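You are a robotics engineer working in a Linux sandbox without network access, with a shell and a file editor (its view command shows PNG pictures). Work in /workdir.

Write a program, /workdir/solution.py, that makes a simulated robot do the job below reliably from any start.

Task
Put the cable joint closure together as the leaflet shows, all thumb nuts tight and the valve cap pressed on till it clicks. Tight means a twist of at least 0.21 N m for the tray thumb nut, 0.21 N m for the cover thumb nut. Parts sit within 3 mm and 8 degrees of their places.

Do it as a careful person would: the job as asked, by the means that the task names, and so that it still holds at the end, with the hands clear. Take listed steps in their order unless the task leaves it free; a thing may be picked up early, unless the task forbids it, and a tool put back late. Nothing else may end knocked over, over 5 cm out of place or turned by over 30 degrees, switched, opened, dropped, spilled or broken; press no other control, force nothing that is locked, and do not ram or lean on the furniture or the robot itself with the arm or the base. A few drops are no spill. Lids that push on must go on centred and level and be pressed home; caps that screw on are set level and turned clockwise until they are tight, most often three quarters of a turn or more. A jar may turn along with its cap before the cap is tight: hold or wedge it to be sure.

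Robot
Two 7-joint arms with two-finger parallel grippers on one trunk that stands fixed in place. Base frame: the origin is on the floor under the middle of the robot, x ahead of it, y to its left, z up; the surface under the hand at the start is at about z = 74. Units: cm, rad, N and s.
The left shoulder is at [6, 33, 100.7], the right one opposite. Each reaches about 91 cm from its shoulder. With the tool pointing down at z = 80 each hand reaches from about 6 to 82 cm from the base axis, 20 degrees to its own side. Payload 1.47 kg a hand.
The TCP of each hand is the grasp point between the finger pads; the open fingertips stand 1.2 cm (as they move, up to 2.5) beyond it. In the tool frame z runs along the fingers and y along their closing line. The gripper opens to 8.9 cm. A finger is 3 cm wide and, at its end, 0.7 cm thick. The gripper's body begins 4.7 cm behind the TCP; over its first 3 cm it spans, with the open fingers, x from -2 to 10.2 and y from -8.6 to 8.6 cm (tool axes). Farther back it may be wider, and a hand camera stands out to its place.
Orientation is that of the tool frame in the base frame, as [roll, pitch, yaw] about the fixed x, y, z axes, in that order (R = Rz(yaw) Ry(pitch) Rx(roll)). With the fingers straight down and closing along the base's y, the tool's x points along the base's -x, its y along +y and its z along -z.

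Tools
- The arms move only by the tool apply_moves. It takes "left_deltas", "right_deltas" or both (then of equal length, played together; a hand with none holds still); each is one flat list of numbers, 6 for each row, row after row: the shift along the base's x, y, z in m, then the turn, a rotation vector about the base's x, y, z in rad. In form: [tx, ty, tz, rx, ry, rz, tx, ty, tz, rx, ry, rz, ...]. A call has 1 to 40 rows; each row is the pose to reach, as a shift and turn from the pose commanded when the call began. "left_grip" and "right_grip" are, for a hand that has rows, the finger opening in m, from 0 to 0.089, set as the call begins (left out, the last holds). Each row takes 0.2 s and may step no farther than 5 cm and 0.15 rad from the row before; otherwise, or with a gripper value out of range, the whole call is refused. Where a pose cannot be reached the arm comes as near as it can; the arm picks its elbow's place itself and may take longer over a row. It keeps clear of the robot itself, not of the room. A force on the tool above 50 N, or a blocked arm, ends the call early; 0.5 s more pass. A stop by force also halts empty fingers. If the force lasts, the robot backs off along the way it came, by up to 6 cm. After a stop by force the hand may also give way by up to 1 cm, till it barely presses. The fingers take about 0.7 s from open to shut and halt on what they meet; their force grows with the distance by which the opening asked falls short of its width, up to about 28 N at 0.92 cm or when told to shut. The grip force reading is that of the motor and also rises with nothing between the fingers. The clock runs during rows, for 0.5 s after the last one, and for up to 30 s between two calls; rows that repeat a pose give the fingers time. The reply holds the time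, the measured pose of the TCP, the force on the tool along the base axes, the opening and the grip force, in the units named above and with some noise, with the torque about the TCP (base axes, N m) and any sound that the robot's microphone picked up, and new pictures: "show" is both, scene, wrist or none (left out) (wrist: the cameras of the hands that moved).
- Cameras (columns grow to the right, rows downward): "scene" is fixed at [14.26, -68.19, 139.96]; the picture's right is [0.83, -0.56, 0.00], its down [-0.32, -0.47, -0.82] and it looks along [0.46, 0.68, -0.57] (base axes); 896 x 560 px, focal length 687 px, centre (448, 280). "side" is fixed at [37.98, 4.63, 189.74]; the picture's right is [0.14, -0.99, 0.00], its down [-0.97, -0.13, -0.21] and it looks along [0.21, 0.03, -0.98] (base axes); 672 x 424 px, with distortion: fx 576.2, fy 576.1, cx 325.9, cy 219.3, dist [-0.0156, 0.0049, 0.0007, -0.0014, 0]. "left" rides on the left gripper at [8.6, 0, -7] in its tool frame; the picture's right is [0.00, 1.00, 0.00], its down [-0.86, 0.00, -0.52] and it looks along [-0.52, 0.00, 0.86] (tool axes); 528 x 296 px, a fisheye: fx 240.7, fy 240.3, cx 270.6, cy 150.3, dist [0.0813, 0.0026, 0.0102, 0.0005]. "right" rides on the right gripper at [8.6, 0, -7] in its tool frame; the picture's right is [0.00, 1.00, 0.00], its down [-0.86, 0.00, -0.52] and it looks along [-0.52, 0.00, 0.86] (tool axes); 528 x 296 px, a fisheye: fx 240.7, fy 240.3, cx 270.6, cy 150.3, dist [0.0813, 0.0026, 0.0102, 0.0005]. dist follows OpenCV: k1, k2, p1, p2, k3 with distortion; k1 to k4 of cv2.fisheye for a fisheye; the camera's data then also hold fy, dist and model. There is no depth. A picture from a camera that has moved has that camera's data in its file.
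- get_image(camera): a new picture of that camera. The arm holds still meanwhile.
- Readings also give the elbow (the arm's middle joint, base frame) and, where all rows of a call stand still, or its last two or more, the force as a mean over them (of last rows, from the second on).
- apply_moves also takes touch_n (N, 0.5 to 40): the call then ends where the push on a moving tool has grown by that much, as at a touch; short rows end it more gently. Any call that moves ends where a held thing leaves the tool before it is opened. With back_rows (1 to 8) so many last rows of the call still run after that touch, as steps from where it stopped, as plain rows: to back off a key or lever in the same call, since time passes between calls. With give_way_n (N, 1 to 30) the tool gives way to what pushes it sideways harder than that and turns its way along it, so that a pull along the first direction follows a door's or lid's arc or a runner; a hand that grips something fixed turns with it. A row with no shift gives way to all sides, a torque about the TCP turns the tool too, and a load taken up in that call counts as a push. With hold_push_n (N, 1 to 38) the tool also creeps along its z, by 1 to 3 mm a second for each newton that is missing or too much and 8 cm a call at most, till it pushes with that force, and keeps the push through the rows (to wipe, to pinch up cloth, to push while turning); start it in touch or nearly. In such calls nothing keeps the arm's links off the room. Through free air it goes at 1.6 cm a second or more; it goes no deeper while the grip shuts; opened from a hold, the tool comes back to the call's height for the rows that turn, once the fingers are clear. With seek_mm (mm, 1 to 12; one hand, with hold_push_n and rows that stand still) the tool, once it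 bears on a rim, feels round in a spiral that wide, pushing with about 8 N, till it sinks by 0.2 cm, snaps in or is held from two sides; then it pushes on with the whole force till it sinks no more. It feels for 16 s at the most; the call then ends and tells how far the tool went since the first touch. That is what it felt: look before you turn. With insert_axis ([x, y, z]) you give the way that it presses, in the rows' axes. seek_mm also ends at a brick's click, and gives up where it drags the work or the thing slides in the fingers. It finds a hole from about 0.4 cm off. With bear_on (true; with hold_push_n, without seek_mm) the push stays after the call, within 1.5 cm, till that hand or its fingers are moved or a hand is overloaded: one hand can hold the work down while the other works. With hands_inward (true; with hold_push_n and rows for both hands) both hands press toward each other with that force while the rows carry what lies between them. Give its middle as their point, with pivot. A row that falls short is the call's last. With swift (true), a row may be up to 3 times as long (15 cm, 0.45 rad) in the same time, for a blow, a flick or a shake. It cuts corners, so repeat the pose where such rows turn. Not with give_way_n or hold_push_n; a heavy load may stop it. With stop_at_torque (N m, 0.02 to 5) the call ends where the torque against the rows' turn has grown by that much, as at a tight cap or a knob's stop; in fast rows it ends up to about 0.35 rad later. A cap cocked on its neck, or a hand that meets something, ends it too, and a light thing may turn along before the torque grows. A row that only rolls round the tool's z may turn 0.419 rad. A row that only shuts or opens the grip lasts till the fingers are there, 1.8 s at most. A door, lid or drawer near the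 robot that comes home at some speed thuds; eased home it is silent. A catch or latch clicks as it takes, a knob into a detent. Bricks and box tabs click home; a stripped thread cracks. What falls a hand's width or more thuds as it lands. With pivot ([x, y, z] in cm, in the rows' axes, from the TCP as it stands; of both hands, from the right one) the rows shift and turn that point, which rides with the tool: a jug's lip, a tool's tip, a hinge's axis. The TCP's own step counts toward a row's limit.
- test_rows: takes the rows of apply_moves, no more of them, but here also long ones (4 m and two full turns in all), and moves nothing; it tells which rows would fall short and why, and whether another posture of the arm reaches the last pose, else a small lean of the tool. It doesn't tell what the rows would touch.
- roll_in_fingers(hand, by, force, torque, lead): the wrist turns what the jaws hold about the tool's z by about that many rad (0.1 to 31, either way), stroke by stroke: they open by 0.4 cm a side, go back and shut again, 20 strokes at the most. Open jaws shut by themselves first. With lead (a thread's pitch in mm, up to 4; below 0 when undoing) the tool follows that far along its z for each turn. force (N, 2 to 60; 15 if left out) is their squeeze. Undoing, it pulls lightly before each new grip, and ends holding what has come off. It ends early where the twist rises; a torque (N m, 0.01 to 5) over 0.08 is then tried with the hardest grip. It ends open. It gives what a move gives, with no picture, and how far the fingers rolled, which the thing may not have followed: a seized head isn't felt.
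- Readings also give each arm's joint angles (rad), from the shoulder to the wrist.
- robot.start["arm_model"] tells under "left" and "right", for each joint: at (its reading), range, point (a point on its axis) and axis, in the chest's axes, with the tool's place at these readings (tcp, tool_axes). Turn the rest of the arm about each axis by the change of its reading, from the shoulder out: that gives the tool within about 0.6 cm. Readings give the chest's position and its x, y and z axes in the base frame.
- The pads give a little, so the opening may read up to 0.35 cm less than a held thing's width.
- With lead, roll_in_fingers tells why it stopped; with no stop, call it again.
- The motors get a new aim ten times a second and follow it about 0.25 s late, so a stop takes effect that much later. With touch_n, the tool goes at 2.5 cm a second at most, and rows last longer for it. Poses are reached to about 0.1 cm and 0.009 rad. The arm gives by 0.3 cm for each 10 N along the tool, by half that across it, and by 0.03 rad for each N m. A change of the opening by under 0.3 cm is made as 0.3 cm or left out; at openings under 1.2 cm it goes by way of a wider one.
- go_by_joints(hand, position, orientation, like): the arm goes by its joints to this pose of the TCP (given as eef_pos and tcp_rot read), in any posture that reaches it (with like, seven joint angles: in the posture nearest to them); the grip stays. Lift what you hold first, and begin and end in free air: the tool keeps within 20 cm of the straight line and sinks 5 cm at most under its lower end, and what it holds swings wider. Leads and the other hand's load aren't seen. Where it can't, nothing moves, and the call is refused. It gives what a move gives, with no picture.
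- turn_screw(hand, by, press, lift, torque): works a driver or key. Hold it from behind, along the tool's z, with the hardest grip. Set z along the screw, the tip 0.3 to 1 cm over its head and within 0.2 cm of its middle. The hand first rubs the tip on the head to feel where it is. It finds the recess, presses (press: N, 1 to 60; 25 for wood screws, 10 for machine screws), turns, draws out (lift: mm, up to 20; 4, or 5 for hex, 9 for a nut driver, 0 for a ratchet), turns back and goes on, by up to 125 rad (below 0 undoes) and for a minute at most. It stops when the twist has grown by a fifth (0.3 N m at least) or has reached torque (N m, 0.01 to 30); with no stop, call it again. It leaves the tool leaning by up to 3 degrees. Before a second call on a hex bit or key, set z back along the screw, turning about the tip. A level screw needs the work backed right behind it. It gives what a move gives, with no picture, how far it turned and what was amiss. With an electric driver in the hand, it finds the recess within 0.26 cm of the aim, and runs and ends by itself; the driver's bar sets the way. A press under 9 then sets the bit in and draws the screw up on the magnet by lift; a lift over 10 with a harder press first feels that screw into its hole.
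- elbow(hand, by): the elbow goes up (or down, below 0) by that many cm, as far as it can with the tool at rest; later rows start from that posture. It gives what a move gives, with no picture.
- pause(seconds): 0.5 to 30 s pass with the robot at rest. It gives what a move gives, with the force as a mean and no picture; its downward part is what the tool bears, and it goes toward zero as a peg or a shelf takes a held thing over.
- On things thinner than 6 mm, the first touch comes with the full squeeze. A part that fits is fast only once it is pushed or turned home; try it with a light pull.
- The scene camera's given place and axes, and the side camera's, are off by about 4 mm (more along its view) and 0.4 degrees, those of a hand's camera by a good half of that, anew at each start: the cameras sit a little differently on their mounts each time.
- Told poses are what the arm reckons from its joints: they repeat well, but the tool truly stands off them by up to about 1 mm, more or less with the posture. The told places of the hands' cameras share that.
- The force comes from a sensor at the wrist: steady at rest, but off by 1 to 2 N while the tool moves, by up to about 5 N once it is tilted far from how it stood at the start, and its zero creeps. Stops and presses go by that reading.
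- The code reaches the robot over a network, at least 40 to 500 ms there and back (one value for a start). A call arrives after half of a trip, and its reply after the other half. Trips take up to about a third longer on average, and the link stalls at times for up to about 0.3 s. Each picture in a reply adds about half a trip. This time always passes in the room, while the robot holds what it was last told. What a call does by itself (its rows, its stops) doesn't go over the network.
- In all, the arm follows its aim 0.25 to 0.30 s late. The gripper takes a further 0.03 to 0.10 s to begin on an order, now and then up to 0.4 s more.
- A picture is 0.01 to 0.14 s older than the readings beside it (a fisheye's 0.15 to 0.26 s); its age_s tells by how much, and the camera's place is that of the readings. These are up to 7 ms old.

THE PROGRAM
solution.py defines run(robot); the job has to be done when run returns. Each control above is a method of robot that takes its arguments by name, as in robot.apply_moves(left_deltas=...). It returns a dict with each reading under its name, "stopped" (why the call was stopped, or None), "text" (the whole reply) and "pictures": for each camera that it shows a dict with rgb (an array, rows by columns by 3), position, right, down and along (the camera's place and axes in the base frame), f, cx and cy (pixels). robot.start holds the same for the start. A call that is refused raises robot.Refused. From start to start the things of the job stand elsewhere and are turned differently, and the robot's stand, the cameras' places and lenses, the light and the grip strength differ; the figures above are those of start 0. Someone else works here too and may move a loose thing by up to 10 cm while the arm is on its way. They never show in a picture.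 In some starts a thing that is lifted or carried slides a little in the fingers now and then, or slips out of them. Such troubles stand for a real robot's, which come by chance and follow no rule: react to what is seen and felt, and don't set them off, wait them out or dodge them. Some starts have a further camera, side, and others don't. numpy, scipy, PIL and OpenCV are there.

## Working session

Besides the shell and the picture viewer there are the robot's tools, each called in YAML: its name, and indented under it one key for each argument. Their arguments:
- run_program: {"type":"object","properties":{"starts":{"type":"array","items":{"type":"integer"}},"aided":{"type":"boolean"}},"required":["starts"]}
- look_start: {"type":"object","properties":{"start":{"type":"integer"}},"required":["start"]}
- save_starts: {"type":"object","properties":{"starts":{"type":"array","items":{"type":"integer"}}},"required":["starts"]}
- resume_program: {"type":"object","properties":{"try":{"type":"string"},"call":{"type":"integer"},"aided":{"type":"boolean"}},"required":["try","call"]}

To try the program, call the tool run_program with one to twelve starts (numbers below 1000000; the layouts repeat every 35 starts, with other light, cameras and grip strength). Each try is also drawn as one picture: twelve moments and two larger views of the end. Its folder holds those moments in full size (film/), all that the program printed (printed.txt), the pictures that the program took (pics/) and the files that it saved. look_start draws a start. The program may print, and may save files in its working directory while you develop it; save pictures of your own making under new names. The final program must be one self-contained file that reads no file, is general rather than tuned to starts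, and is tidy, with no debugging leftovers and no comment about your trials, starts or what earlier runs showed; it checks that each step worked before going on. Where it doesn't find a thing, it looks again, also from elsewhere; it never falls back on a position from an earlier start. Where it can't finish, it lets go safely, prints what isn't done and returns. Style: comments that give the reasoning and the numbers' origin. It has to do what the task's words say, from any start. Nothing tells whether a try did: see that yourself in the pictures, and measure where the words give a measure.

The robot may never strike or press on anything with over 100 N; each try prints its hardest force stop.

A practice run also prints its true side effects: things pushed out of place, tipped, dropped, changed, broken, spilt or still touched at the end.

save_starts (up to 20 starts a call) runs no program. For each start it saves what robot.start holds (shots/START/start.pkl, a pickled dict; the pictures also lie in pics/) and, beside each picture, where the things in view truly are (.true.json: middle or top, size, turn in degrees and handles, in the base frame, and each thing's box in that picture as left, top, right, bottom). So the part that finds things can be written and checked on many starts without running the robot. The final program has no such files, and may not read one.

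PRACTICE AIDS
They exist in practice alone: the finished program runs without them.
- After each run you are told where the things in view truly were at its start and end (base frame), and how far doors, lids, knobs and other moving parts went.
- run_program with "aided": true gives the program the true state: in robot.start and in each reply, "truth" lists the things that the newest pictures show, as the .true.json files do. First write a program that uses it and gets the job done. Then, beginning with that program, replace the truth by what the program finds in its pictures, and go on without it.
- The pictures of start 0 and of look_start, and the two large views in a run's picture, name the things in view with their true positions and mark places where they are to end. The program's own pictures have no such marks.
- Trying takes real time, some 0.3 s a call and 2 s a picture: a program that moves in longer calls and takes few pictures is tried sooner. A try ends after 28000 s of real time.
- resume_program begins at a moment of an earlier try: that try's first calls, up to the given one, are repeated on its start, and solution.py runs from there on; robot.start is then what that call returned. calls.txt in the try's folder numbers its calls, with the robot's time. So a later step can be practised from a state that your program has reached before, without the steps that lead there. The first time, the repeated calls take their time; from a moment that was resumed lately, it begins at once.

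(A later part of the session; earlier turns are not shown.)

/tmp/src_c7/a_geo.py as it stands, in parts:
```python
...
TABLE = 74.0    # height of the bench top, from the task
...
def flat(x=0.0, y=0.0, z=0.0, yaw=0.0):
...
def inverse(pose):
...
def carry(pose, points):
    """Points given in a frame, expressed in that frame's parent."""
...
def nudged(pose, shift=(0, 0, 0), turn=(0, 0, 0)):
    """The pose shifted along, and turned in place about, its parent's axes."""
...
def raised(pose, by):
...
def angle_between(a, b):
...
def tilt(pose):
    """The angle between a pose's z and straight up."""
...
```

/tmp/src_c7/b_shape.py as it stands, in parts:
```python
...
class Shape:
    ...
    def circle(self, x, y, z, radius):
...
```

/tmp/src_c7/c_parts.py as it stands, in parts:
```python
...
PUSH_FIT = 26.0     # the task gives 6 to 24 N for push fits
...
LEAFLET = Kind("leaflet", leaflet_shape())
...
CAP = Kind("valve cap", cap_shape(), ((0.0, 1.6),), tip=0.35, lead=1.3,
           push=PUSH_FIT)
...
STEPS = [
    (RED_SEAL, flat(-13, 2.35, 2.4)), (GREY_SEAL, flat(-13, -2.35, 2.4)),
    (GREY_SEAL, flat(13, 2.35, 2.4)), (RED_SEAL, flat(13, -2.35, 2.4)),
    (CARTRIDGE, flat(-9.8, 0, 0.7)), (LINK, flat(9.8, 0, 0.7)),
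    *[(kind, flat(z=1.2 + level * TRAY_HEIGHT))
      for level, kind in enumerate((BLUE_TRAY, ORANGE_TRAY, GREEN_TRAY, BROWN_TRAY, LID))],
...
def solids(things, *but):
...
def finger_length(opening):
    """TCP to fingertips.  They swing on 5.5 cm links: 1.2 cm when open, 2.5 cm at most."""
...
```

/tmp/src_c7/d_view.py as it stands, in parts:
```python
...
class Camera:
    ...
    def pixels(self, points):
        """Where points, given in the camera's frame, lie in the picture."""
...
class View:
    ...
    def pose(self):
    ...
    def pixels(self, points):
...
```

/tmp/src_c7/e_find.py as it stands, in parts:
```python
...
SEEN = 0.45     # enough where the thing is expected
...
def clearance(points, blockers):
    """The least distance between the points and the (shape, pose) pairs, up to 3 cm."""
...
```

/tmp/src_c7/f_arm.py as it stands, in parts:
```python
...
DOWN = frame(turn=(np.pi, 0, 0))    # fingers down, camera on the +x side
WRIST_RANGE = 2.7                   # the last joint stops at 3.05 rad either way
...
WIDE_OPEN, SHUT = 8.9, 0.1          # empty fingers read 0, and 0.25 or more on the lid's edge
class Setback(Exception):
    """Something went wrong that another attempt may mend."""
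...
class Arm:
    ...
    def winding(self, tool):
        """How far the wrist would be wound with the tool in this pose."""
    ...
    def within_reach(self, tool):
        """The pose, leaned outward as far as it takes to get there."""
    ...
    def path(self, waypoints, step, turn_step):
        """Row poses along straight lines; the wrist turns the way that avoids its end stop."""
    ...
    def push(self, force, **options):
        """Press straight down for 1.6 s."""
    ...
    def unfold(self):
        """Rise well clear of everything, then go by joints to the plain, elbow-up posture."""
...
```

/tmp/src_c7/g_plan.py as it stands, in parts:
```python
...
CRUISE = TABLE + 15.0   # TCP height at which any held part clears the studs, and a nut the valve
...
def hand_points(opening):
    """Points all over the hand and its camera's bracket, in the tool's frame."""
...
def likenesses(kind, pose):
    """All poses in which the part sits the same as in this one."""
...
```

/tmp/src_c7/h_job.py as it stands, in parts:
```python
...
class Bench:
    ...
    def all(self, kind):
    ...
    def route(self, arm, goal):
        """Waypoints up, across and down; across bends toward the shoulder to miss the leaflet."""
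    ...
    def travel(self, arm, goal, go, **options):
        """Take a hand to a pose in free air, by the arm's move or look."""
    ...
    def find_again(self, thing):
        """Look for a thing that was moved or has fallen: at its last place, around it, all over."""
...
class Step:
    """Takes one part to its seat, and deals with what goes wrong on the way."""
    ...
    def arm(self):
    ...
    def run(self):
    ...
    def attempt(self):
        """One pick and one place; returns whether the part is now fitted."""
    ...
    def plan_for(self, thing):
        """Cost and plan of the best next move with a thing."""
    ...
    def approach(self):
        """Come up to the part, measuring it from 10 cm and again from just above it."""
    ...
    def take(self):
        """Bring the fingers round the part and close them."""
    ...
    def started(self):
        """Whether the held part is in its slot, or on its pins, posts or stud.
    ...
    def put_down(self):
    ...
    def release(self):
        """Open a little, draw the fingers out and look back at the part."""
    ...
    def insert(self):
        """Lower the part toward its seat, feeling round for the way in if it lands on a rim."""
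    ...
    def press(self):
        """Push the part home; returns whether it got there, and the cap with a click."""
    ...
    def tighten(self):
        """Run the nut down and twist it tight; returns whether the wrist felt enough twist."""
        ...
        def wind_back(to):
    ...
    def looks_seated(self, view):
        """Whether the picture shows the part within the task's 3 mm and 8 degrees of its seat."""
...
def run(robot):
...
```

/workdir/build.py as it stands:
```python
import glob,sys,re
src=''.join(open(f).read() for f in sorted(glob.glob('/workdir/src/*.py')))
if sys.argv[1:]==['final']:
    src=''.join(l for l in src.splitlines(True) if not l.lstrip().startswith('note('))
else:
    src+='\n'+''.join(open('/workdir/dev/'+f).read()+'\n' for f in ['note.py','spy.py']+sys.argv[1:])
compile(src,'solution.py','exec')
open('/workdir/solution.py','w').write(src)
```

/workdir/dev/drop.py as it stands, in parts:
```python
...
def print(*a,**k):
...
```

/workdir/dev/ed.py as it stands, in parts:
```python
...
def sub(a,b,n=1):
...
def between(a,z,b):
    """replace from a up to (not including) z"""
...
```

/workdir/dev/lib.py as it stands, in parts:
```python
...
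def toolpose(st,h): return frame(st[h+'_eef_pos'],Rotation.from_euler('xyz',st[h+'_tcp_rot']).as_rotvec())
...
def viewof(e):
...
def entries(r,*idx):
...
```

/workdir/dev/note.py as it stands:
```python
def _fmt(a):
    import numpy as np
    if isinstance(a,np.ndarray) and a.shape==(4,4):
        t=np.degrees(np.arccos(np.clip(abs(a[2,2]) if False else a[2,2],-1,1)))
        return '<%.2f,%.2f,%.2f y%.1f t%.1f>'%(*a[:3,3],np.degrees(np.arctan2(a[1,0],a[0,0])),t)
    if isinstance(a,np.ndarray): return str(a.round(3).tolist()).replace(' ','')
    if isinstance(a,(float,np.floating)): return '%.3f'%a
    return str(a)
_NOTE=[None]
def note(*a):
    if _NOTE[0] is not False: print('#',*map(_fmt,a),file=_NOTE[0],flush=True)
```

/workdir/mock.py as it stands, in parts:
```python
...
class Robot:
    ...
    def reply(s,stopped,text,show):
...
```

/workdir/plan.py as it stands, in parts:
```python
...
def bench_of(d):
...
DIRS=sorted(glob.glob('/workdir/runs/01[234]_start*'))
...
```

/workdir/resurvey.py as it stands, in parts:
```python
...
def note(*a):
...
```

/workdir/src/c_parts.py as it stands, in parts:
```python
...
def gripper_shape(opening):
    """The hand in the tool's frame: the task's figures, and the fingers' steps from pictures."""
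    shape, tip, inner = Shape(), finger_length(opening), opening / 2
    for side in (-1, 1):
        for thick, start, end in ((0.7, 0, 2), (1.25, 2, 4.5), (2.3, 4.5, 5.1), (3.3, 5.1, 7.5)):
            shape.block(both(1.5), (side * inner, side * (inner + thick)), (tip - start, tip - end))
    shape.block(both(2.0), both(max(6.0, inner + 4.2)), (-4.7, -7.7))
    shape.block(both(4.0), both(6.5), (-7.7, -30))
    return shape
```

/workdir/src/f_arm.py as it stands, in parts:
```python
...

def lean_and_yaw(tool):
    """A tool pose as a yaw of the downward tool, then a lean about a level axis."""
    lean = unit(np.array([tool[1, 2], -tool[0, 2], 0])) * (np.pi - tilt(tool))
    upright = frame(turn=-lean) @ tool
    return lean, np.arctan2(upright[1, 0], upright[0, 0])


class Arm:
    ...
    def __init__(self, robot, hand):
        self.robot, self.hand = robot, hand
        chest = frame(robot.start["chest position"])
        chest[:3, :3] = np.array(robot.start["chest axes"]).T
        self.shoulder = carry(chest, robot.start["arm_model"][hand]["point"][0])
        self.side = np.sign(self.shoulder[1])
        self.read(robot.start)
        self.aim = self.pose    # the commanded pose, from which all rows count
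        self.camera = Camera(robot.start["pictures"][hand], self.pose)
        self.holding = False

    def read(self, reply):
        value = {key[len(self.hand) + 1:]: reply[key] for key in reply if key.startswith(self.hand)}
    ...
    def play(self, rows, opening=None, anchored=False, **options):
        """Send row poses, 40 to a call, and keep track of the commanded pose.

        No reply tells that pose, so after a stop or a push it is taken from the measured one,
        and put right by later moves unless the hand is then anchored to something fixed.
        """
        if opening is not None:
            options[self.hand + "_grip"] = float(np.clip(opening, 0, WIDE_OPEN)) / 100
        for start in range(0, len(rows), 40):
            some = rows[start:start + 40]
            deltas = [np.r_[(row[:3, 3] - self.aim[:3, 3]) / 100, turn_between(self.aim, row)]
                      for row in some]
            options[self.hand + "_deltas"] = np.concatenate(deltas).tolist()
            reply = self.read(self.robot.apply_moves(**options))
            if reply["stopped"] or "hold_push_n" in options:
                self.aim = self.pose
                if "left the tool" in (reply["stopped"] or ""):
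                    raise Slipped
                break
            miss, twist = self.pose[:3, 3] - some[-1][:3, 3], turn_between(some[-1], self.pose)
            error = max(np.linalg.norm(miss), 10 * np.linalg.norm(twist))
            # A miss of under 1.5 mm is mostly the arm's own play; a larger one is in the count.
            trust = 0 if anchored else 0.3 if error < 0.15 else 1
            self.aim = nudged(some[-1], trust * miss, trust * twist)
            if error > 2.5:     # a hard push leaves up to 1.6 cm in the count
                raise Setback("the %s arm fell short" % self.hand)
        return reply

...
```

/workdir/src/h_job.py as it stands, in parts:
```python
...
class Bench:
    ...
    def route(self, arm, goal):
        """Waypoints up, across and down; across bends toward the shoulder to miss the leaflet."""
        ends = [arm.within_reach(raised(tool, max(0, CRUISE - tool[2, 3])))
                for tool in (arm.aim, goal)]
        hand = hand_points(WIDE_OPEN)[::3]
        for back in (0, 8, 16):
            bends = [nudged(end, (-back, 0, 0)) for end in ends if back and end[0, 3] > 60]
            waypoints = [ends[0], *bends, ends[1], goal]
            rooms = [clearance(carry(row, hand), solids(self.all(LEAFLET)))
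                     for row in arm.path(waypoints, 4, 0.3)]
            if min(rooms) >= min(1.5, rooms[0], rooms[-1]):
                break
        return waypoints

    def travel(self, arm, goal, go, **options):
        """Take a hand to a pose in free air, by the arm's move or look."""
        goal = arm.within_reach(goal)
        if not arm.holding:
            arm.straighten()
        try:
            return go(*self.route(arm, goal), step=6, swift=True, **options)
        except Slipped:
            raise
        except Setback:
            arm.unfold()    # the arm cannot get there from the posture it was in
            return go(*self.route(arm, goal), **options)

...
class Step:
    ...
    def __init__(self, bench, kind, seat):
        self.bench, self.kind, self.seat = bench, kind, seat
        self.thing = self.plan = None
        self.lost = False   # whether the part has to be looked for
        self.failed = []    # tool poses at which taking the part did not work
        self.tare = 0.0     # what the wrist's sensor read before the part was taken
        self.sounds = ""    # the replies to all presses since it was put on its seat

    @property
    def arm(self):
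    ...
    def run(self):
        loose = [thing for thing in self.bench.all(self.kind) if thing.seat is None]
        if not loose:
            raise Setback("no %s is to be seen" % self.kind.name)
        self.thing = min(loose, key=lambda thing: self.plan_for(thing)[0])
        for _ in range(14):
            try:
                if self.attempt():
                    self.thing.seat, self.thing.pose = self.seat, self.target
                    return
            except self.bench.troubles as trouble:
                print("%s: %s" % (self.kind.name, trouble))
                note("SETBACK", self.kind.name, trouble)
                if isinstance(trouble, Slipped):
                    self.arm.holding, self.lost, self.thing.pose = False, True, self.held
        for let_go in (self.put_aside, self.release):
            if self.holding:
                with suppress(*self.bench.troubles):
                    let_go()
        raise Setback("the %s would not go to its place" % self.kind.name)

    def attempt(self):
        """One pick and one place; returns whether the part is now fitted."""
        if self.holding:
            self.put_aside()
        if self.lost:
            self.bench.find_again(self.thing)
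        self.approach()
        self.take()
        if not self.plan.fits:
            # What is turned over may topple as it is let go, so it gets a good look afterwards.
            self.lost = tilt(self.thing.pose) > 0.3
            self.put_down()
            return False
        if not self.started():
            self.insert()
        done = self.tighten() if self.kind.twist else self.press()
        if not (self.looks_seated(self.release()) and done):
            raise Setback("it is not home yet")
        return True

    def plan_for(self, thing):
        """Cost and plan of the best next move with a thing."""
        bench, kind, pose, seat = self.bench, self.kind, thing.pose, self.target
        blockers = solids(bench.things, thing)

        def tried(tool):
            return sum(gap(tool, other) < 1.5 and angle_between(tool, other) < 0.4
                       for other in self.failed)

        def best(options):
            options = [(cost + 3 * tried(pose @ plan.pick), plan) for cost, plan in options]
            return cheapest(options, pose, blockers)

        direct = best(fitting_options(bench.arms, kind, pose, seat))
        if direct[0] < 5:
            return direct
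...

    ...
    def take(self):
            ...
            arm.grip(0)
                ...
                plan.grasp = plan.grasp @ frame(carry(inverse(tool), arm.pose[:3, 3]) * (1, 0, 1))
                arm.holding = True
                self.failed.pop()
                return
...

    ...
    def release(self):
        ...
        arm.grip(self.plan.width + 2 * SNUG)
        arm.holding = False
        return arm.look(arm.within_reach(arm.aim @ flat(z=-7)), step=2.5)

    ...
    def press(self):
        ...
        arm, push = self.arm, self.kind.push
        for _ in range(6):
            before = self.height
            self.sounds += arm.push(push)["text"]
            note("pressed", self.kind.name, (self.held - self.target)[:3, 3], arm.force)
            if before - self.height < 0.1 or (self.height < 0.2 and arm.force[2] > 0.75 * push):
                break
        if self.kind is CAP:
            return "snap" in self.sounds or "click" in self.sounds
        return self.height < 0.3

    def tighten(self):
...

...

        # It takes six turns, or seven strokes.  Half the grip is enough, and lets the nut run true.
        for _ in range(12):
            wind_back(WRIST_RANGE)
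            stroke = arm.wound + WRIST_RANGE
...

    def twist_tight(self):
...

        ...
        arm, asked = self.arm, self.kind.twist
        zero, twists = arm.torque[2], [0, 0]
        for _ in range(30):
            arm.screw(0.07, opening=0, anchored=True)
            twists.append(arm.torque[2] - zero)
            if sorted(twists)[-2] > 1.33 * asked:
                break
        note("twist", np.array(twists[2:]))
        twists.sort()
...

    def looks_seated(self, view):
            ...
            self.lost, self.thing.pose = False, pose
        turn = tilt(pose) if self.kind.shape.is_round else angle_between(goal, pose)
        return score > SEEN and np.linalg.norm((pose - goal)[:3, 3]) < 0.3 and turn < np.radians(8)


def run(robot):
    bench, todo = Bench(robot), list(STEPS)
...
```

```bash
cd /workdir && cat dev/ed.py && cat > /tmp/ed1.py <<'EOF'
exec(open('/workdir/dev/ed.py').read())
# --- the held part counts in the route
sub('''        self.holding = False

    def read(self, reply):''','''        self.load = None        # the points of the held part, in the tool's frame

    @property
    def holding(self):
        return self.load is not None

    def read(self, reply):''')
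sub('''        hand = hand_points(WIDE_OPEN)[::3]
        for back in (0, 8, 16):''','''        hand = hand_points(WIDE_OPEN)[::3]
        if arm.holding:
            hand = np.vstack([hand, arm.load])
        for back in (0, 8, 16, 22):''')
sub('''                     for row in arm.path(waypoints, 4, 0.3)]
            if min(rooms) >= min(1.5, rooms[0], rooms[-1]):''','''                     for row in arm.path(waypoints, 2, 0.15)]
            # Swift rows cut corners, hence the wide berth wherever the two ends leave that much.
            if min(rooms) > min(rooms[0], rooms[-1]) - 0.3:''')
sub('''                    self.arm.holding, self.lost, self.thing.pose = False, True, self.held''',
'''                    self.arm.load, self.lost, self.thing.pose = None, True, self.held''')
sub('''                arm.holding = True
''','''                arm.load = carry(inverse(plan.grasp), self.kind.shape.points)
''')
sub('''        arm.holding = False
''','''        arm.load = None
''')
# --- fingers
sub('''        for thick, start, end in ((0.7, 0, 2), (1.25, 2, 4.5), (2.3, 4.5, 5.1), (3.3, 5.1, 7.5)):''',
'''        for thick, start, end in ((0.7, 0, 0.8), (1.42, 0.8, 4.5), (2.3, 4.5, 5.1),
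                                  (3.3, 5.1, 7.5)):''')
# --- hits
sub('''def lean_and_yaw(tool):''','''class FellShort(Setback):
    """The arm cannot get there from the posture that it is in."""


class Bumped(Setback):
    """The hand met something where there should have been free air."""


def lean_and_yaw(tool):''')
sub('''raise Setback("the %s arm fell short" % self.hand)''','''raise FellShort("the %s arm fell short" % self.hand)''')
sub('''        except Slipped:
            raise
        except Setback:
            arm.unfold()    # the arm cannot get there from the posture it was in
''','''        except FellShort:
            arm.unfold()
''')
sub('''                if "left the tool" in (reply["stopped"] or ""):
                    raise Slipped
''','''                if "left the tool" in stop:
                    raise Slipped
                if "limit" in stop or "blocked" in stop:
                    raise Bumped("the %s hand bumped into something" % self.hand)
''')
sub('''            if reply["stopped"] or "hold_push_n" in options:
''','''            stop = reply["stopped"] or ""
            if stop or "hold_push_n" in options:
''')
EOF
python3 /tmp/ed1.py; grep -n 'holding' src/*.py dev/drop.py mock.py dev/spy.py | cut -c1-150; cat runs/01[5-9]*/trace.txt runs/020*/trace.txt >/dev/null; grep -l 'passed its limit\|was blocked' runs/01[5-9]*/trace.txt runs/020*/trace.txt; grep -h 'passed its limit\|was blocked' runs/01[5-9]*/trace.txt | sed 's/ q=\[[^]]*\]//; s/stops so far[^/]*\///' | awk '{$2=""; print}' | cut -c1-200 | awk 'NR%4==1' | head -12
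```

```text
import glob
def sub(a,b,n=1):
    hits=[f for f in glob.glob('/workdir/src/*.py') if a in open(f).read()]
    c=sum(open(f).read().count(a) for f in hits)
    if c==0 or (n and c!=n): print('!! EDIT FAILED',c,a[:70].replace('\n','|')); return
    for f in hits:
        s=open(f).read().replace(a,b); open(f,'w').write(s)
def between(a,z,b):
    """replace from a up to (not including) z"""
    hits=[f for f in glob.glob('/workdir/src/*.py') if a in open(f).read()]
    if len(hits)!=1: print('!! EDIT FAILED',len(hits),a[:70]); return
    s=open(hits[0]).read(); i=s.index(a); j=s.index(z,i+len(a)) if z else len(s); open(hits[0],'w').write(s[:i]+b+s[j:])
src/f_arm.py:52:    def holding(self):
src/f_arm.py:92:        """A cost for holding the tool so, and for backing off from there: inf is impossible."""
src/g_plan.py:7:ROOMY, SNUG = 0.7, 0.3  # air between each finger and the part, before and after holding it
src/h_job.py:41:        if arm.holding:
src/h_job.py:56:        if not arm.holding:
src/h_job.py:75:        return self.look_from(arm, tool, opening=None if arm.holding else WIDE_OPEN)
src/h_job.py:308:    def holding(self):
src/h_job.py:309:        return self.plan is not None and self.arm.holding
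src/h_job.py:341:            if self.holding:
src/h_job.py:348:        if self.holding:
src/h_job.py:459:        if self.holding and self.arm.pose[2, 3] < CRUISE - 1:
src/h_job.py:480:            if self.holding and not self.measure_grasp(view):
dev/drop.py:7:    if self.holding and o.get('swift') and st is not None and st.plan.fits and not getattr(st,'dropped',0):
dev/drop.py:35:    if self.n>9 and not self.holding: raise _GiveUp('too many')
dev/spy.py:12:            if st and st.plan: extra.update(kind=st.kind.name,grasp=st.plan.grasp,goal=st.plan.goal,holding=st.arm.holding)
runs/016_start212/trace.txt
runs/016_start214/trace.txt
runs/016_start216/trace.txt
runs/018_start218/trace.txt
runs/020_start288/trace.txt
runs/020_start295/trace.txt
1655  right=5x[0.07,-0.0,-6.8,0.0,-0.0,0.0] -> p=[66.82,-1.26,81.38] F=[-1.2,-1.4,1.8] Tz=0.03 w=4.12 g=0.7 !! stopped in row 5 (right hand): the force on the tool passed its limit at 50 N (the readin
90  left=5x[-4.6,-3.86,-4.05,-0.0,-0.01,-0.01] -> p=[52.16,10.2,82.23] F=[-0.5,1.6,5.1] Tz=0.19 w=5.13 g=1.2 !! stopped in row 3 (left hand): the force on the tool passed its limit at 54 N (the readin
192  left=5x[-0.23,0.09,-6.81,-0.0,0.0,0.02] -> p=[54.94,-8.1,82.34] F=[-0.6,-1.0,0.9] Tz=0.01 w=3.4 g=0.1 !! stopped in row 5 (left hand): the force on the tool passed its limit at 50 N (the readings
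764  touch_n=4.0 right=30x[0.01,0.01,-13.16,-0.0,0.0,0.0] -> p=[40.49,-26.0,76.25] F=[0.0,0.9,1.1] Tz=-0.01 w=5.41 g=27.9 !! stopped in row 30 (right hand): the force on the tool passed its limit at 5
249  left=5x[5.64,-1.02,-3.45,0.0,0.0,-0.01] -> p=[46.18,-0.25,81.94] F=[-0.1,0.2,0.3] Tz=-0.03 w=3.41 g=0.0 !! stopped in row 3 (left hand): the force on the tool passed its limit at 50 N (the readin
1375  left=5x[-0.28,0.16,-6.79,-0.0,-0.0,-0.0] -> p=[64.8,16.0,82.41] F=[-0.3,1.5,3.2] Tz=0.01 w=3.23 g=0.0 !! stopped in row 4 (left hand): the force on the tool passed its limit at 50 N (the reading
```

```bash
cd /workdir && cat > /tmp/ed2.py <<'EOF'
exec(open('/workdir/dev/ed.py').read())
sub('''if "limit" in stop or "blocked" in stop:''','''if "passed its limit" in stop or "was blocked" in stop:''')
sub('''        for _ in range(14):
            try:
                if self.attempt():''','''        patience = 14
        while patience > 0:
            patience -= 1
            try:
                if self.attempt():''')
sub('''None, True, self.held
''','''None, True, self.held
                if isinstance(trouble, Bumped):
                    patience -= 4   # something is not as it was seen; three knocks are enough
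''')
sub('''        self.sounds = ""    # the replies to all presses since it was put on its seat
''','''        self.sounds = ""    # the replies to all presses since it was put on its seat
        self.fast = False   # whether it was left pressed or screwed home, as far as could be felt
''')
between('''        if self.lost:
            self.bench.find_again(self.thing)
''','''    def plan_for(self, thing):''','''        if self.lost:
            self.bench.find_again(self.thing)
            # That was a look from three sides, which outweighs the single one after letting go.
            if self.fast and self.in_place(self.thing.pose, 0.25):
                return True
        self.fast = False
        self.approach()
        self.take()
        if not self.plan.fits:
            # What is turned over may topple as it is let go, so it gets a good look afterwards.
            self.lost = tilt(self.thing.pose) > 0.3
            self.put_down()
            return False
        if not self.started():
            self.insert()
        felt = self.tighten() if self.kind.twist else self.press()
        # A loose part that is held a little askew lands with one end, and drops home once let go.
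        self.fast = felt or not (self.kind.twist or self.kind.push == PUSH_FIT)
        if self.looks_seated(self.release()) and felt:
            return True
        self.lost |= self.fast
        raise Setback("it does not seem to be home")

''')
between('''        for _ in range(6):
            before = self.height''','''        if self.kind is CAP:''','''        for _ in range(6):
            before = self.height
            self.sounds += arm.push(push)["text"]
            note("pressed", self.kind.name, (self.held - self.target)[:3, 3], arm.force)
            # The hand gets well below the seat only if a weak grip slides down the part.
            if before - self.height < 0.1 or self.height < (0.2 if arm.force[2] > 0.75 * push
                                                            else -0.4):
                break
''')
between('''        turn = tilt(pose) if self.kind.shape.is_round''','''def run(robot):''','''        return score > SEEN and self.in_place(pose, 0.3)

    def in_place(self, pose, tolerance):
        goal = self.plan.goal
        turn = tilt(pose) if self.kind.shape.is_round else min(
            angle_between(goal, alias) for alias in likenesses(self.kind, pose))
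        return np.linalg.norm((pose - goal)[:3, 3]) < tolerance and turn < np.radians(8)


''')
sub('''        zero, twists = arm.torque[2], [0, 0]
''','''        zero, tare, twists = arm.torque[2], arm.force[2], [0, 0]
''')
sub('''            if sorted(twists)[-2] > 1.33 * asked:
                break
''','''            # Its own weight keeps the shell from turning along, so the hand must not bear that.
            if sorted(twists)[-2] > 1.33 * asked or tare - arm.force[2] > 2:
                break
''')
sub('''        for _ in range(12):
            wind_back(WRIST_RANGE)''','''        for _ in range(14):
            wind_back(WRIST_RANGE)''')
EOF
python3 /tmp/ed2.py; python3 - <<'EOF'
import re,glob,numpy as np
R=[]
for d in sorted(glob.glob('/workdir/runs/01[5-9]*')+glob.glob('/workdir/runs/020*')):
    L=open(d+'/trace.txt').read().split('\n')
    for i,l in enumerate(L):
        if l.startswith('# twist'):
            try:
                t=eval(l[8:]); n=len(t)
                F=np.array([eval(re.search(r'F=(\[[^]]*\])',x)[1]) for x in L[i-n-1:i]])
            except Exception as e: continue
            R.append((round((F[0,2]-F[1:,2]).max(),1),d[-12:]))
print(len(R),sorted(R)[-12:])
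EOF
(OMP_NUM_THREADS=1 python3 plan.py 0 2>&1 | grep -v '^#' > /tmp/p0.txt & OMP_NUM_THREADS=1 python3 plan.py 1 2>&1 | grep -v '^#' > /tmp/p1.txt; wait); sort /tmp/p0.txt /tmp/p1.txt | cut -c1-220
```

```text
105 [(np.float64(0.4), '020_start289'), (np.float64(0.4), '020_start296'), (np.float64(0.5), '019_start231'), (np.float64(0.5), '019_start257'), (np.float64(0.6), '019_start244'), (np.float64(0.6), '019_start257'), (np.float64(0.6), '020_start293'), (np.float64(0.7), '020_start287'), (np.float64(0.9), '019_start239'), (np.float64(0.9), '020_start287'), (np.float64(4.3), '019_start231'), (np.float64(5.1), '020_start298')]
00 15s earth l:2.2S0(r1.6) tray th:4.1S15(r0.6) cover t:3.1S15(r3.0)
01 13s earth l:3.1S0(r0.8)
02 12s earth l:2.0S0(r1.5)
03 13s blankin:8.1S27skew(r1.3) earth l:2.1S0(r3.0)
04 19s earth l:2.5S0(r2.5) tray th:3.4S15(r1.2) cover t:3.2S15(r1.7)
05 16s cartrid:4.4S30(r3.0) earth l:2.1S0(r2.0) tray th:4.2S30(r3.0) cover t:2.9S0(r3.0)
06 11s earth l:3.2S0(r3.0)
07 19s earth l:2.2S0(r2.9) cover t:3.3S15(r1.4)
08 15s earth l:2.2S0(r3.0) cover t:4.3S30(r1.6)
09 13s earth l:2.0S0(r3.0) cover t:2.9S0(r3.0)
10 12s earth l:2.6S0(r2.9)
11 15s earth l:2.0S0(r3.0) cover t:4.5S30(r2.1)
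12 15s blankin:7.6S23skew(r1.9) earth l:2.5S0(r1.9) cover t:2.5S0(r1.2)
13 12s earth l:2.1S0(r3.0) tray th:3.2S15(r3.0)
14 16s blankin:4.8S30(r1.9) cartrid:6.1S45(r3.0) earth l:2.2S0(r3.0)
15 18s earth l:2.7S0(r1.8) cover t:3.2S15(r1.0)
16 12s earth l:2.0S0(r3.0)
17 11s earth l:2.7S0(r3.0)
18 18s earth l:2.1S0(r3.0) cover t:3.6S15(r0.8)
19 12s earth l:2.8S0(r3.0)
20 13s earth l:2.4S0(r3.0)
21 12s earth l:3.7S15(r2.1)
22 17s earth l:2.0S0(r2.3) cover t:3.3S15(r1.4)
23 11s earth l:2.1S0(r3.0)
24 18s earth l:4.1S15(r2.4) cover t:3.2S15(r1.9)
25 15s earth l:5.2S30(r3.0)
26 15s cable s:4.9S30(r1.7) earth l:2.1S0(r3.0) tray th:3.2S15(r1.3)
27 13s earth l:2.0S0(r1.7)
28 12s earth l:3.4S15(r3.0)
29 17s earth l:2.1S0(r2.1) cover t:3.1S15(r1.3)
30 10s earth l:2.1S0(r1.6)
31 13s earth l:2.0S0(r3.0) cover t:2.9S0(r3.0)
32 10s earth l:2.1S0(r3.0)
33 11s earth l:2.4S0(r3.0)
34 16s blankin:5.4S30(r1.4) earth l:2.6S0(r1.6) cover t:3.2S15(r1.1)
```

```bash
cd /workdir && cat > /tmp/ed3.py <<'EOF'
exec(open('/workdir/dev/ed.py').read())
between('''        hand = hand_points(WIDE_OPEN)[::3]
''','''    def travel(self''','''        points, leaflets = hand_points(WIDE_OPEN)[::3], solids(self.all(LEAFLET))
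        if arm.holding:
            points = np.vstack([points, arm.load])

        def bent(back):
            bends = [nudged(end, (-back, 0, 0)) for end in ends if back and end[0, 3] > 58]
            return [ends[0], *bends, ends[1], goal]

        def cost(waypoints):
            # Swift rows cut corners, so a berth of 3 cm is worth a detour.
            return sum(0.02 + (3 - clearance(carry(row, points), leaflets)) ** 4
                       for row in arm.path(waypoints, 2, 0.15))

        return min(map(bent, (0, 8, 16)), key=cost)

''')
EOF
python3 /tmp/ed3.py; cat > routes.py <<'EOF'
import sys; a=sys.argv[1]; sys.argv=sys.argv[:1]
src=open('/workdir/plan.py').read().split("if __name__")[0]; exec(src)
for d in DIRS[int(a)::2]:
    b=bench_of(d); out=[]; t0=time.time(); tr=0
    for k,seat in STEPS:
        st=Step(b,k,seat); loose=[t for t in b.all(k) if t.seat is None]
        (c,p),t=min(((st.plan_for(t),t) for t in loose),key=lambda x:x[0][0])
        arm=p.arm; tool=t.pose@p.pick; hov=p.goal@p.grasp; hov=arm.within_reach(raised(hov,max(3,CRUISE-hov[2,3])))
        rest=flat(44,50*arm.side,TABLE+24)@DOWN
        for name,s,g,load in (('in',hov,arm.within_reach(tool@flat(z=-10)),None),('inP',rest,arm.within_reach(tool@flat(z=-10)),None),('out',tool,hov,carry(inverse(p.grasp),k.shape.points))):
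            arm.aim=s; arm.wound=arm.winding(s); arm.load=load; t1=time.time(); W=b.route(arm,g); tr=max(tr,time.time()-t1)
            pts=hand_points(p.width+1.4 if load is None else p.width)
            if load is not None: pts=np.vstack([pts,load])
            r=[clearance(carry(row,pts),solids(b.all(LEAFLET))) for row in arm.path(W,1,0.08)]
            if min(r)<2: out.append('%s/%s:%.1f(%.1f,%.1f)%s'%(k.name[:7],name,min(r),r[0],r[-1],'b'*(len(W)-3)))
            arm.load=None
        t.seat=seat; t.pose=st.target
    print('%02d'%(int(d[-3:])%35),'%.2fs'%tr,*out,flush=True)
EOF
(OMP_NUM_THREADS=1 python3 routes.py 0 2>&1 | grep -v '^#' > /tmp/p0.txt & OMP_NUM_THREADS=1 python3 routes.py 1 2>&1 | grep -v '^#' > /tmp/p1.txt; wait); sort /tmp/p0.txt /tmp/p1.txt | cut -c1-250 | awk 'NF>2' | head -40
```

```text
00 0.03s earth l/in:1.6(3.0,1.6) earth l/inP:1.6(3.0,1.6)b earth l/out:1.6(1.6,3.0) tray th/out:1.1(1.1,3.0)
02 0.03s valve c/in:2.0(3.0,2.0)b valve c/inP:2.0(3.0,2.0) valve c/out:1.9(1.9,3.0)b
03 0.03s blankin/out:1.5(1.5,3.0) valve c/out:1.8(1.8,3.0)
04 0.02s tray th/out:1.3(1.3,3.0) cover t/out:1.9(1.9,3.0)
05 0.03s cable s/out:2.0(2.0,3.0)bb blankin/out:1.1(1.1,3.0) cover t/out:1.4(1.4,3.0)
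07 0.03s blankin/out:1.8(1.8,3.0) cover t/out:1.7(1.7,3.0) valve c/out:1.6(1.6,3.0)
08 0.03s cover t/out:1.6(1.6,3.0)
10 0.03s tray th/out:1.6(1.6,3.0)
11 0.12s valve c/out:1.7(1.7,3.0)
12 0.03s cover t/out:1.9(1.9,3.0)
13 0.02s cover t/out:1.3(1.3,3.0)
15 0.03s cable s/out:1.5(1.5,3.0) orange /out:1.4(1.4,3.0)b cover t/out:1.1(1.1,3.0)
17 0.03s cable s/out:1.5(1.5,3.0) cartrid/out:2.0(2.5,3.0)
19 0.03s cable s/out:0.9(0.9,3.0)
20 0.03s orange /out:1.6(1.6,3.0) valve c/out:1.8(1.8,3.0)
22 0.03s blankin/out:0.7(0.7,3.0) cover t/out:1.7(1.7,3.0)
23 0.03s cable s/out:1.1(1.1,3.0)
24 0.03s valve c/out:0.8(0.8,3.0)b
25 0.03s cover t/out:1.7(1.7,3.0)
26 0.03s tray th/out:1.6(1.6,3.0)
27 0.03s cable s/out:1.7(1.7,3.0)
28 0.03s blankin/out:1.9(1.9,3.0)
29 0.03s cover t/out:1.6(1.6,3.0)
30 0.03s cover t/out:1.9(1.9,3.0)
31 0.03s tray th/out:1.4(1.4,3.0) cover t/out:1.4(1.4,3.0)
32 0.03s cover t/out:1.3(1.3,3.0)
34 0.03s earth l/out:1.7(1.7,3.0) cover t/out:1.6(1.6,3.0)
```

```bash
cd /workdir && python3 build.py && OMP_NUM_THREADS=1 M=0 timeout 550 python3 mock.py 009_start111 2>&1 | grep -v '^#' | tail -8 | cut -c1-200
```

```text
Stopped: the earth link would not go to its place.
Not fitted: earth link, blue tray, orange tray, green tray, brown tray, tray lid, tray thumb nut, cover, cover thumb nut, cover thumb nut, cover thumb nut, cover thumb nut, valve cap.
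off: [('earth link', 44.4), ('blue tray', 30.0), ('orange tray', 29.4), ('green tray', 47.7), ('brown tray', 22.4), ('tray lid', 41.5), ('tray thumb nut', 22.2), ('cover', 39.0), ('cover thumb nut', 8
```

```bash
cd /workdir && cat mock.py | cut -c1-220; OMP_NUM_THREADS=1 M=0 timeout 550 python3 mock.py 009_start111 > /tmp/m0.txt 2>&1; grep -v '^#' /tmp/m0.txt | head -20 | cut -c1-200; ls -t /tmp/mock* -d 2>/dev/null
```

```text
"""Crude kinematic stand-in, only to smoke-test solution.py.  mock.py RUN [event ...]
events: move:KIND  slip:KIND:roll,pitch  slide:KIND:dx,dz,ry  shell:CALL  steps:0,1,2"""
import sys,os,pickle,runpy,numpy as np,cv2
from scipy.spatial.transform import Rotation
d='/tmp/mock%d'%int(os.environ.get('M',0)); os.makedirs(d,exist_ok=True); os.chdir(d)
if os.path.exists('log.pks'): os.remove('log.pks')
S=runpy.run_path('/workdir/solution.py'); globals().update({k:v for k,v in S.items() if not k.startswith('_')})
K={k.name:k for k in S.values() if isinstance(k,Kind)}
L=[]
with open(f'/workdir/runs/{sys.argv[1]}/log.pks','rb') as f:
    while True:
        e=pickle.load(f)
        if len(e.get('things',()))>=20 and any(t[0]=='brown tray' for t in e['things']): break
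        L.append(e)
W=[Thing(K[n],p.copy()) for n,p,_ in e['things']]
EV=[a.split(':') for a in sys.argv[2:]]
for ev in EV:
    if ev[0]=='steps': STEPS[:]=[STEPS[int(i)] for i in ev[1].split(',')]
ALL=list(STEPS); rng=np.random.default_rng(1)
RGB=dict(mat=(140,172,195),red=(200,35,35),orange=(230,110,30),yellow=(230,195,40),brassy=(230,195,40),lime=(130,170,50),green=(40,150,70),blue=(40,80,200),white=(225,225,222),pale=(185,185,185),grey=(140,140,142),colour
RGB=np.array([RGB.get(c,(150,150,150)) for c in COLOURS],float)
def event(name,kind):
    for ev in EV:
        if ev[0]==name and ev[1].replace('_',' ')==kind: EV.remove(ev); print('EVENT',ev); return [float(x) for x in ev[2].split(',')] if ev[2:] else [0]
class Refused(Exception): pass
class Hand: pass
class Robot:
    Refused=Refused
    def __init__(s):
        s.base={k:v for k,v in L[0]['state'].items()}; s.H={}; s.t=0; s.n=0
        for h in('left','right'):
            a=s.H[h]=Hand(); a.pic=[e['pic'] for e in L if e['cam']==h][0]
            a.T=frame(s.base[h+'_eef_pos'],Rotation.from_euler('xyz',s.base[h+'_tcp_rot']).as_rotvec()); a.cam=Camera(a.pic,a.T)
            a.w=8.9; a.held=None; a.side=1 if h=='left' else -1; a.wound=s.base[h+'_joint angles'][6]*a.side; a.F=0; a.Tz=0
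            uv=(grid(np.arange(296),np.arange(528))[:,::-1]-a.cam.centre)/a.cam.focal; r=np.hypot(*uv.T); th=np.linspace(0,1.4,300)
            th=np.interp(r,th*np.polyval(a.cam.stretch,th**2),th); a.rays=np.c_[uv/r[:,None]*np.sin(th)[:,None],np.cos(th)]
        s.start=s.reply(None,'',['left','right'])
    def render(s,a):
        C=a.T@a.cam.mount; R=a.rays@C[:3,:3].T; o=C[:3,3]
        depth=np.where(R[:,2]<0,(TABLE-o[2])/np.minimum(R[:,2],-1e-6),1e4); im=np.tile(RGB[0],(len(R),1)); hit=o+R*depth[:,None]
        im[(hit[:,0]<25)|(hit[:,0]>100)]=(120,100,130)
        for sh,P,dull in [(t.kind.shape,t.pose,t.kind in DULLER) for t in W]+[(gripper_shape(a.w),a.T,True)]:
            m=carry(P,sh.middle)-o; idx=np.flatnonzero((m@m-(R@m)**2<sh.radius**2)&(R@m>-sh.radius))
            eye=carry(inverse(P),o); pts=eye+R[idx]@P[:3,:3]
            B=Shape(); B.block(*zip(sh.low,sh.high)); k=np.isfinite(B.entry(eye,pts)); idx,pts=idx[k],pts[k]
            if not len(idx): continue
            E=sh._entries(eye,pts,0); t=E.min(0); k=t<depth[idx]; which=E.argmin(0)[k]; p=eye+(pts[k]-eye)*t[k,None]
            top=np.r_[sh.boxes[:,1,2],sh.rods[:,4]][which]; low=np.r_[sh.boxes[:,0,2],sh.rods[:,3]][which]
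            xs=np.r_[sh.boxes[:,:,0],np.full((len(sh.rods),2),99)][which]
            shade=np.where((abs(p[:,2]-top)<1e-3)|(abs(p[:,2]-low)<1e-3),1,np.where(abs(p[:,:1]-xs).min(1)<1e-3,.82,.7))
            c=RGB[np.array(sh.box_colours+sh.rod_colours)[which]]*shade[:,None]; im[idx[k]]=(.62*c+.38*c.max(1,keepdims=True))*.6 if dull else c; depth[idx[k]]=t[k]
        im=cv2.GaussianBlur(im.reshape(296,528,3),(0,0),.7)+rng.normal(0,1.5,(296,528,3))
        return {**a.pic,'rgb':np.clip(im,0,255).astype('u1')}
    def reply(s,stopped,text,show):
        o=dict(s.base,stopped=stopped,text=text+('\n'+stopped if stopped else ''),time_s=round(s.t,1),pictures={h:s.render(s.H[h]) for h in show})
        o['text']=o['text'].strip() or 'time_s'
        for h,a in s.H.items():
            o.update({h+'_eef_pos':a.T[:3,3].round(2).tolist(),h+'_tcp_rot':Rotation.from_matrix(a.T[:3,:3]).as_euler('xyz').round(3).tolist(),h+'_width':round(a.w,2),h+'_contact_force':[0,0,a.F],h+'_wrist_torque':[0,0,r
        return o
    def seat_of(s,t):
        for k,seat in ALL:
            if k is t.kind and gap(W[0].pose@seat,t.pose)<1: return W[0].pose@seat
    def floor(s,t):
        g=s.seat_of(t)
        if g is None: return t.pose[2,3]+TABLE-underside(t.kind.shape,t.pose)
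        if gap(g,t.pose)>.3: return g[2,3]+t.kind.lead
        return g[2,3]+(max(0,.55-getattr(t,'turn',0)/62.8) if t.kind.twist else 0)
    def goto(s,a,T):
        rel=lambda T:lean_and_yaw(T)[1]-np.arctan2(T[1,3]-33*a.side,T[0,3]-6)
        a.wound+=wrap(rel(T)-a.wound); a.T=T
        assert abs(a.wound)<3.4,('wrist',a.wound)
    def elbow(s,hand,by): return s.reply(None,'',[])
    def go_by_joints(s,hand,position,orientation,like):
        a=s.H[hand]; a.T=frame(position,Rotation.from_euler('xyz',orientation).as_rotvec()); a.wound=0
        if a.held: a.held.pose=a.T@a.rel
        return s.reply(None,'',[])
    def apply_moves(s,**k):
        import json; json.dumps(k); s.n+=1
        if event('shell',str(s.n)):
            D=nudged(W[0].pose,(2,5,0),(0,0,.1))@inverse(W[0].pose)
            for t in [t for t in W if t is W[0] or (s.seat_of(t) is not None and all(t is not a.held for a in s.H.values()))]: t.pose=D@t.pose
        h='left' if 'left_deltas' in k else 'right'; a=s.H[h]; rows=np.reshape(k[h+'_deltas'],(-1,6)); T0=a.T; stopped=None; text=''; a.F=0
        if h+'_grip' in k:
            w=k[h+'_grip']*100
            if a.held and w>a.w: a.held.pose[2,3]=s.floor(a.held); a.held.pose=settled(a.held.kind.shape,a.held.pose); a.held=None; a.Tz=0
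            if not a.held:
                for t in W[1:]:
                    sh=t.kind.shape; ys=np.linspace(-a.w/2,a.w/2,181); P=grid(np.linspace(-1.5,1.5,13),ys,finger_length(a.w)-np.arange(0,2,.25))
                    if gap(t.pose,a.T)>10 or t.kind is LEAFLET: continue
                    y=P[sh.distance(carry(inverse(t.pose)@a.T,P))<0.01,1]
                    if len(y) and np.ptp(y)>w:
                        w=np.ptp(y); t.pose=nudged(t.pose,-a.T[:3,1]*(y.max()+y.min())/2); a.held=t; a.rel=inverse(a.T)@t.pose; break
                a.w=w
        poses=[nudged(T0,r[:3]*100,r[3:]) for r in rows]; f=3 if k.get('swift') else 1
        for A,B in zip([T0]+poses,poses):
            tv=turn_between(A,B); roll=np.linalg.norm(np.cross(tv,A[:3,2]))<.02
            if np.linalg.norm((A-B)[:3,3])>5*f or np.linalg.norm(tv)>max(.15*f,.419*roll) or len(rows)>40: raise Refused('row too long')
        for i,T in enumerate(poses):
            t=a.held; dyaw=-turn_between(a.T,T)[2]; s.goto(a,T); s.t+=.2
            if t:
                t.pose=T@a.rel; fl=s.floor(t)
                if t.kind.twist and s.seat_of(t) is not None and t.pose[2,3]<fl+.15:
                    t.turn=getattr(t,'turn',0)+dyaw; a.Tz=min(.35,.02+max(0,t.turn-34)*.4); t.pose[2,3]=fl
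                    if a.Tz>k.get('stop_at_torque',9): stopped='stopped: the torque'; break
                if (T@a.rel)[2,3]<fl and 'touch_n' in k: a.T=raised(T,fl-(T@a.rel)[2,3]); t.pose=a.T@a.rel; stopped='stopped: touch'; break
                if k.get('swift') and i==len(poses)//3:
                    if (v:=event('slide',t.kind.name)): a.rel=nudged(a.rel,(v[0],0,v[1]),(0,v[2],0))
                    elif (v:=event('slip',t.kind.name)):
                        pts=grid(*[np.arange(-8,8.)]*2,[0])+(*T[:2,3],TABLE+1); p=max(pts,key=lambda p:min(sh.box_distance(carry(inverse(P),p)) for sh,P in solids(W,t)))
                        t.pose=flat(*p,rng.uniform(0,6))@frame(turn=np.radians([*v,0])); t.pose[2,3]=s.floor(t); a.held=None; a.w=0; stopped='stopped: the held thing left the tool'; break
            elif k.get('swift'):
                for t in W:
                    if gap(t.pose,T)<8 and T[2,3]<90 and s.n>18 and event('move',t.kind.name):
                        pts=t.pose[:3,3]+8*np.c_[np.cos(np.arange(12)),np.sin(np.arange(12)),np.zeros(12)]
                        t.pose[:3,3]=max(pts,key=lambda p:min(sh.box_distance(carry(inverse(P),p)) for sh,P in solids(W,t)))
        if 'hold_push_n' in k and a.held:
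            t=a.held; a.T=raised(a.T,s.floor(t)-(a.T@a.rel)[2,3]); t.pose=a.T@a.rel; a.F=k['hold_push_n']; text='heard: snap'*(t.kind is CAP)
        s.t+=1
        return s.reply(stopped,text,[h] if 'show' in k else [])
try: S['run'](Robot())
finally: sys.tracebacklimit=-1+6
print('off:',[(k.name,round(min(float(np.linalg.norm((t.pose-W[0].pose@seat)[:3,3])) for t in W if t.kind is k),1)) for k,seat in ALL if min(np.linalg.norm((t.pose-W[0].pose@seat)[:3,3]) for t in W if t.kind is k)>.3],'u
Stopped: the earth link would not go to its place.
Not fitted: earth link, blue tray, orange tray, green tray, brown tray, tray lid, tray thumb nut, cover, cover thumb nut, cover thumb nut, cover thumb nut, cover thumb nut, valve cap.
off: [('earth link', 44.4), ('blue tray', 30.0), ('orange tray', 29.4), ('green tray', 47.7), ('brown tray', 22.4), ('tray lid', 41.5), ('tray thumb nut', 22.2), ('cover', 39.0), ('cover thumb nut', 8
/tmp/mock0
/tmp/mock1
```

```bash
cd /workdir && grep 'PLAN earth\|calib\|track shell' /tmp/mock0/trace.txt | tail -19 | cut -c1-220 | head -10; grep -h 'PLAN earth\|calib' runs/009_start111/trace.txt runs/016_start216/trace.txt | cut -c1-200 | head; grep -m2 'track shell' runs/009_start111/trace.txt
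```

```text
# track shell 0.569 <55.99,6.06,73.99 y-90.0 t0.1> [-0.02,0.017,-0.022]
# track shell 0.588 <56.01,6.05,74.01 y-89.9 t0.1> [0.025,-0.01,0.017]
# track shell 0.577 <56.00,6.03,74.00 y-90.0 t0.1> [-0.008,-0.017,-0.007]
# track shell 0.646 <56.00,6.02,74.01 y-90.0 t0.1> [-0.002,-0.012,0.01]
# track shell 0.687 <56.00,6.03,74.02 y-90.0 t0.1> [0.002,0.01,0.003]
# PLAN earth link 0.000 right False 0.700 <69.64,-11.12,74.00 y33.4 t0.0> <69.64,-11.12,79.09 y-56.6 t180.0> <66.00,-47.00,79.09 y-30.0 t180.0> 1.200 <66.00,-47.00,74.00 y60.0 t0.0>
# PLAN earth link 0.000 right False 0.700 <66.00,-47.00,74.00 y60.0 t0.0> <66.00,-47.00,79.09 y-30.0 t180.0> <66.00,-47.00,79.09 y-30.0 t180.0> 1.200 <66.00,-47.00,74.00 y60.0 t0.0>
# PLAN earth link 0.000 right False 0.700 <66.00,-47.00,74.00 y60.0 t0.0> <66.00,-47.00,79.09 y-30.0 t180.0> <66.00,-47.00,79.09 y-30.0 t180.0> 1.200 <66.00,-47.00,74.00 y60.0 t0.0>
# PLAN earth link 0.000 right False 0.700 <66.00,-47.00,74.00 y60.0 t0.0> <66.00,-47.00,79.09 y-30.0 t180.0> <66.00,-47.00,79.09 y-30.0 t180.0> 1.200 <66.00,-47.00,74.00 y60.0 t0.0>
# PLAN earth link 0.000 right False 0.700 <66.00,-47.00,74.00 y60.0 t0.0> <66.00,-47.00,79.09 y-30.0 t180.0> <66.00,-47.00,79.09 y-30.0 t180.0> 1.200 <66.00,-47.00,74.00 y60.0 t0.0>
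# calib left <56.00,5.99,74.00 y-90.0 t0.0> [8.623,0.0,-6.931] [269.888,150.247] [240.771,240.371]
# calib right <56.01,6.04,74.00 y-90.0 t0.0> [8.427,-0.061,-6.61] [269.856,150.334] [240.527,240.127]
# calib left <56.00,5.99,74.00 y-90.0 t0.0> [8.625,-0.008,-6.928] [269.596,150.369] [240.734,240.334]
# calib right <56.01,6.04,74.00 y-90.0 t0.0> [8.418,-0.068,-6.592] [269.833,150.258] [240.345,239.946]
# PLAN earth link 1.485 right True 0.700 <69.64,-11.11,74.00 y33.6 t0.0> <69.64,-11.11,79.09 y-56.4 t180.0> <56.03,-3.79,79.77 y0.2 t179.7>
# calib left <55.98,6.02,74.00 y-89.9 t0.0> [8.619,-0.042,-7.415] [269.857,150.077] [240.319,239.92]
# calib right <56.04,6.05,74.00 y-89.9 t0.0> [8.557,-0.027,-6.885] [270.313,149.388] [240.9,240.5]
# calib left <55.98,6.02,74.00 y-89.9 t0.0> [8.621,-0.05,-7.412] [269.376,150.029] [240.289,239.89]
# calib right <56.04,6.05,74.00 y-89.9 t0.0> [8.559,-0.029,-6.882] [270.273,149.24] [240.894,240.494]
# PLAN earth link 0.487 right True 0.700 <69.68,-11.10,74.00 y33.2 t0.0> <69.68,-11.10,79.09 y-56.8 t180.0> <56.06,-3.75,79.79 y0.1 t180.0>
# track shell 0.763 <56.01,6.01,73.97 y-90.0 t0.2> [0.007,-0.032,-0.032]
# track shell 0.783 <56.06,6.01,74.00 y-90.0 t0.3> [0.047,-0.004,0.03]
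```

```bash
cd /workdir && for d in runs/019* runs/020*; do grep -A1 'pressed earth link' $d/trace.txt | grep 'grip=0.018' | head -1 | sed 's/.*p=/p=/; s/ q=.*//'; done; python3 - <<'EOF' 2>&1 | grep -v '^#'
exec(open('/workdir/dev/lib.py').read())
e,=entries('020_start298',5); v=viewof(e); print(e['cam'],e['state'][e['cam']+'_width'])
im=cv2.resize(np.clip(v.rgb,0,255).astype(np.uint8)[150:,150:400,::-1],None,fx=4,fy=4,interpolation=cv2.INTER_CUBIC)
im=(255*(im/255.)**0.55).astype('u1')
T=toolpose(e['state'],e['cam']); w=e['state'][e['cam']+'_width']; tip=finger_length(w)
for th,s,en in ((0.7,0,0.8),(1.42,0.8,4.5)):
  for x in (-1.5,1.5):
    P=np.linspace((x,w/2+th,tip-s),(x,w/2+th,tip-en),12)
    for u,vv in v.pixels(carry(T,P)): cv2.circle(im,(int((u-150+.5)*4),int((vv-150+.5)*4)),2,(255,0,255),-1)
cv2.imwrite('/tmp/o.png',im)
EOF
```

```text
p=[61.24,-18.7,79.78] F=[0.2,0.3,0.6] Tz=0.01 w=1.8 g=0.1
p=[60.44,-10.88,79.8] F=[0.0,-0.1,-0.1] Tz=0.01 w=1.8 g=0.1
p=[55.3,-17.73,79.76] F=[0.5,1.7,0.4] Tz=0.02 w=1.75 g=0.0
p=[56.08,-18.77,79.95] F=[0.0,2.1,-0.2] Tz=0.01 w=1.76 g=0.0
p=[56.01,-3.72,79.85] F=[-0.2,0.2,-0.5] Tz=0.02 w=1.8 g=0.0
p=[61.14,-18.84,79.8] F=[-0.2,1.1,1.1] Tz=0.0 w=1.77 g=0.1
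p=[56.16,-13.73,79.87] F=[-0.1,2.4,0.4] Tz=0.03 w=1.77 g=0.1
p=[60.84,-8.72,79.81] F=[0.3,0.2,0.2] Tz=-0.01 w=1.82 g=0.1
p=[55.7,-21.46,79.75] F=[0.5,1.6,0.1] Tz=0.02 w=1.79 g=0.1
p=[57.14,2.06,79.89] F=[-0.2,2.0,0.1] Tz=-0.02 w=1.76 g=0.1
p=[56.53,-1.05,79.83] F=[0.0,0.9,0.2] Tz=-0.01 w=1.76 g=0.1
p=[55.67,-18.97,79.82] F=[0.2,1.6,-0.2] Tz=0.01 w=1.8 g=0.1
p=[56.06,-8.7,79.78] F=[0.4,-0.3,0.0] Tz=0.01 w=1.8 g=0.1
p=[57.98,-0.69,79.84] F=[0.5,2.2,-0.6] Tz=0.02 w=1.75 g=0.0
p=[56.01,-16.2,79.77] F=[-0.5,2.2,0.0] Tz=0.01 w=1.76 g=0.1
p=[55.95,1.3,79.83] F=[-0.4,0.4,0.1] Tz=0.0 w=1.79 g=0.1
p=[62.29,-12.43,79.85] F=[0.4,0.7,-0.1] Tz=0.0 w=1.78 g=0.2
p=[52.98,18.12,80.39] F=[0.7,-2.4,0.1] Tz=-0.01 w=1.75 g=0.1
p=[28.9,5.92,79.82] F=[-0.3,0.0,0.1] Tz=0.0 w=1.8 g=0.1
p=[58.7,-18.32,79.84] F=[-0.5,2.0,0.4] Tz=0.0 w=1.77 g=0.1
left 8.89
```

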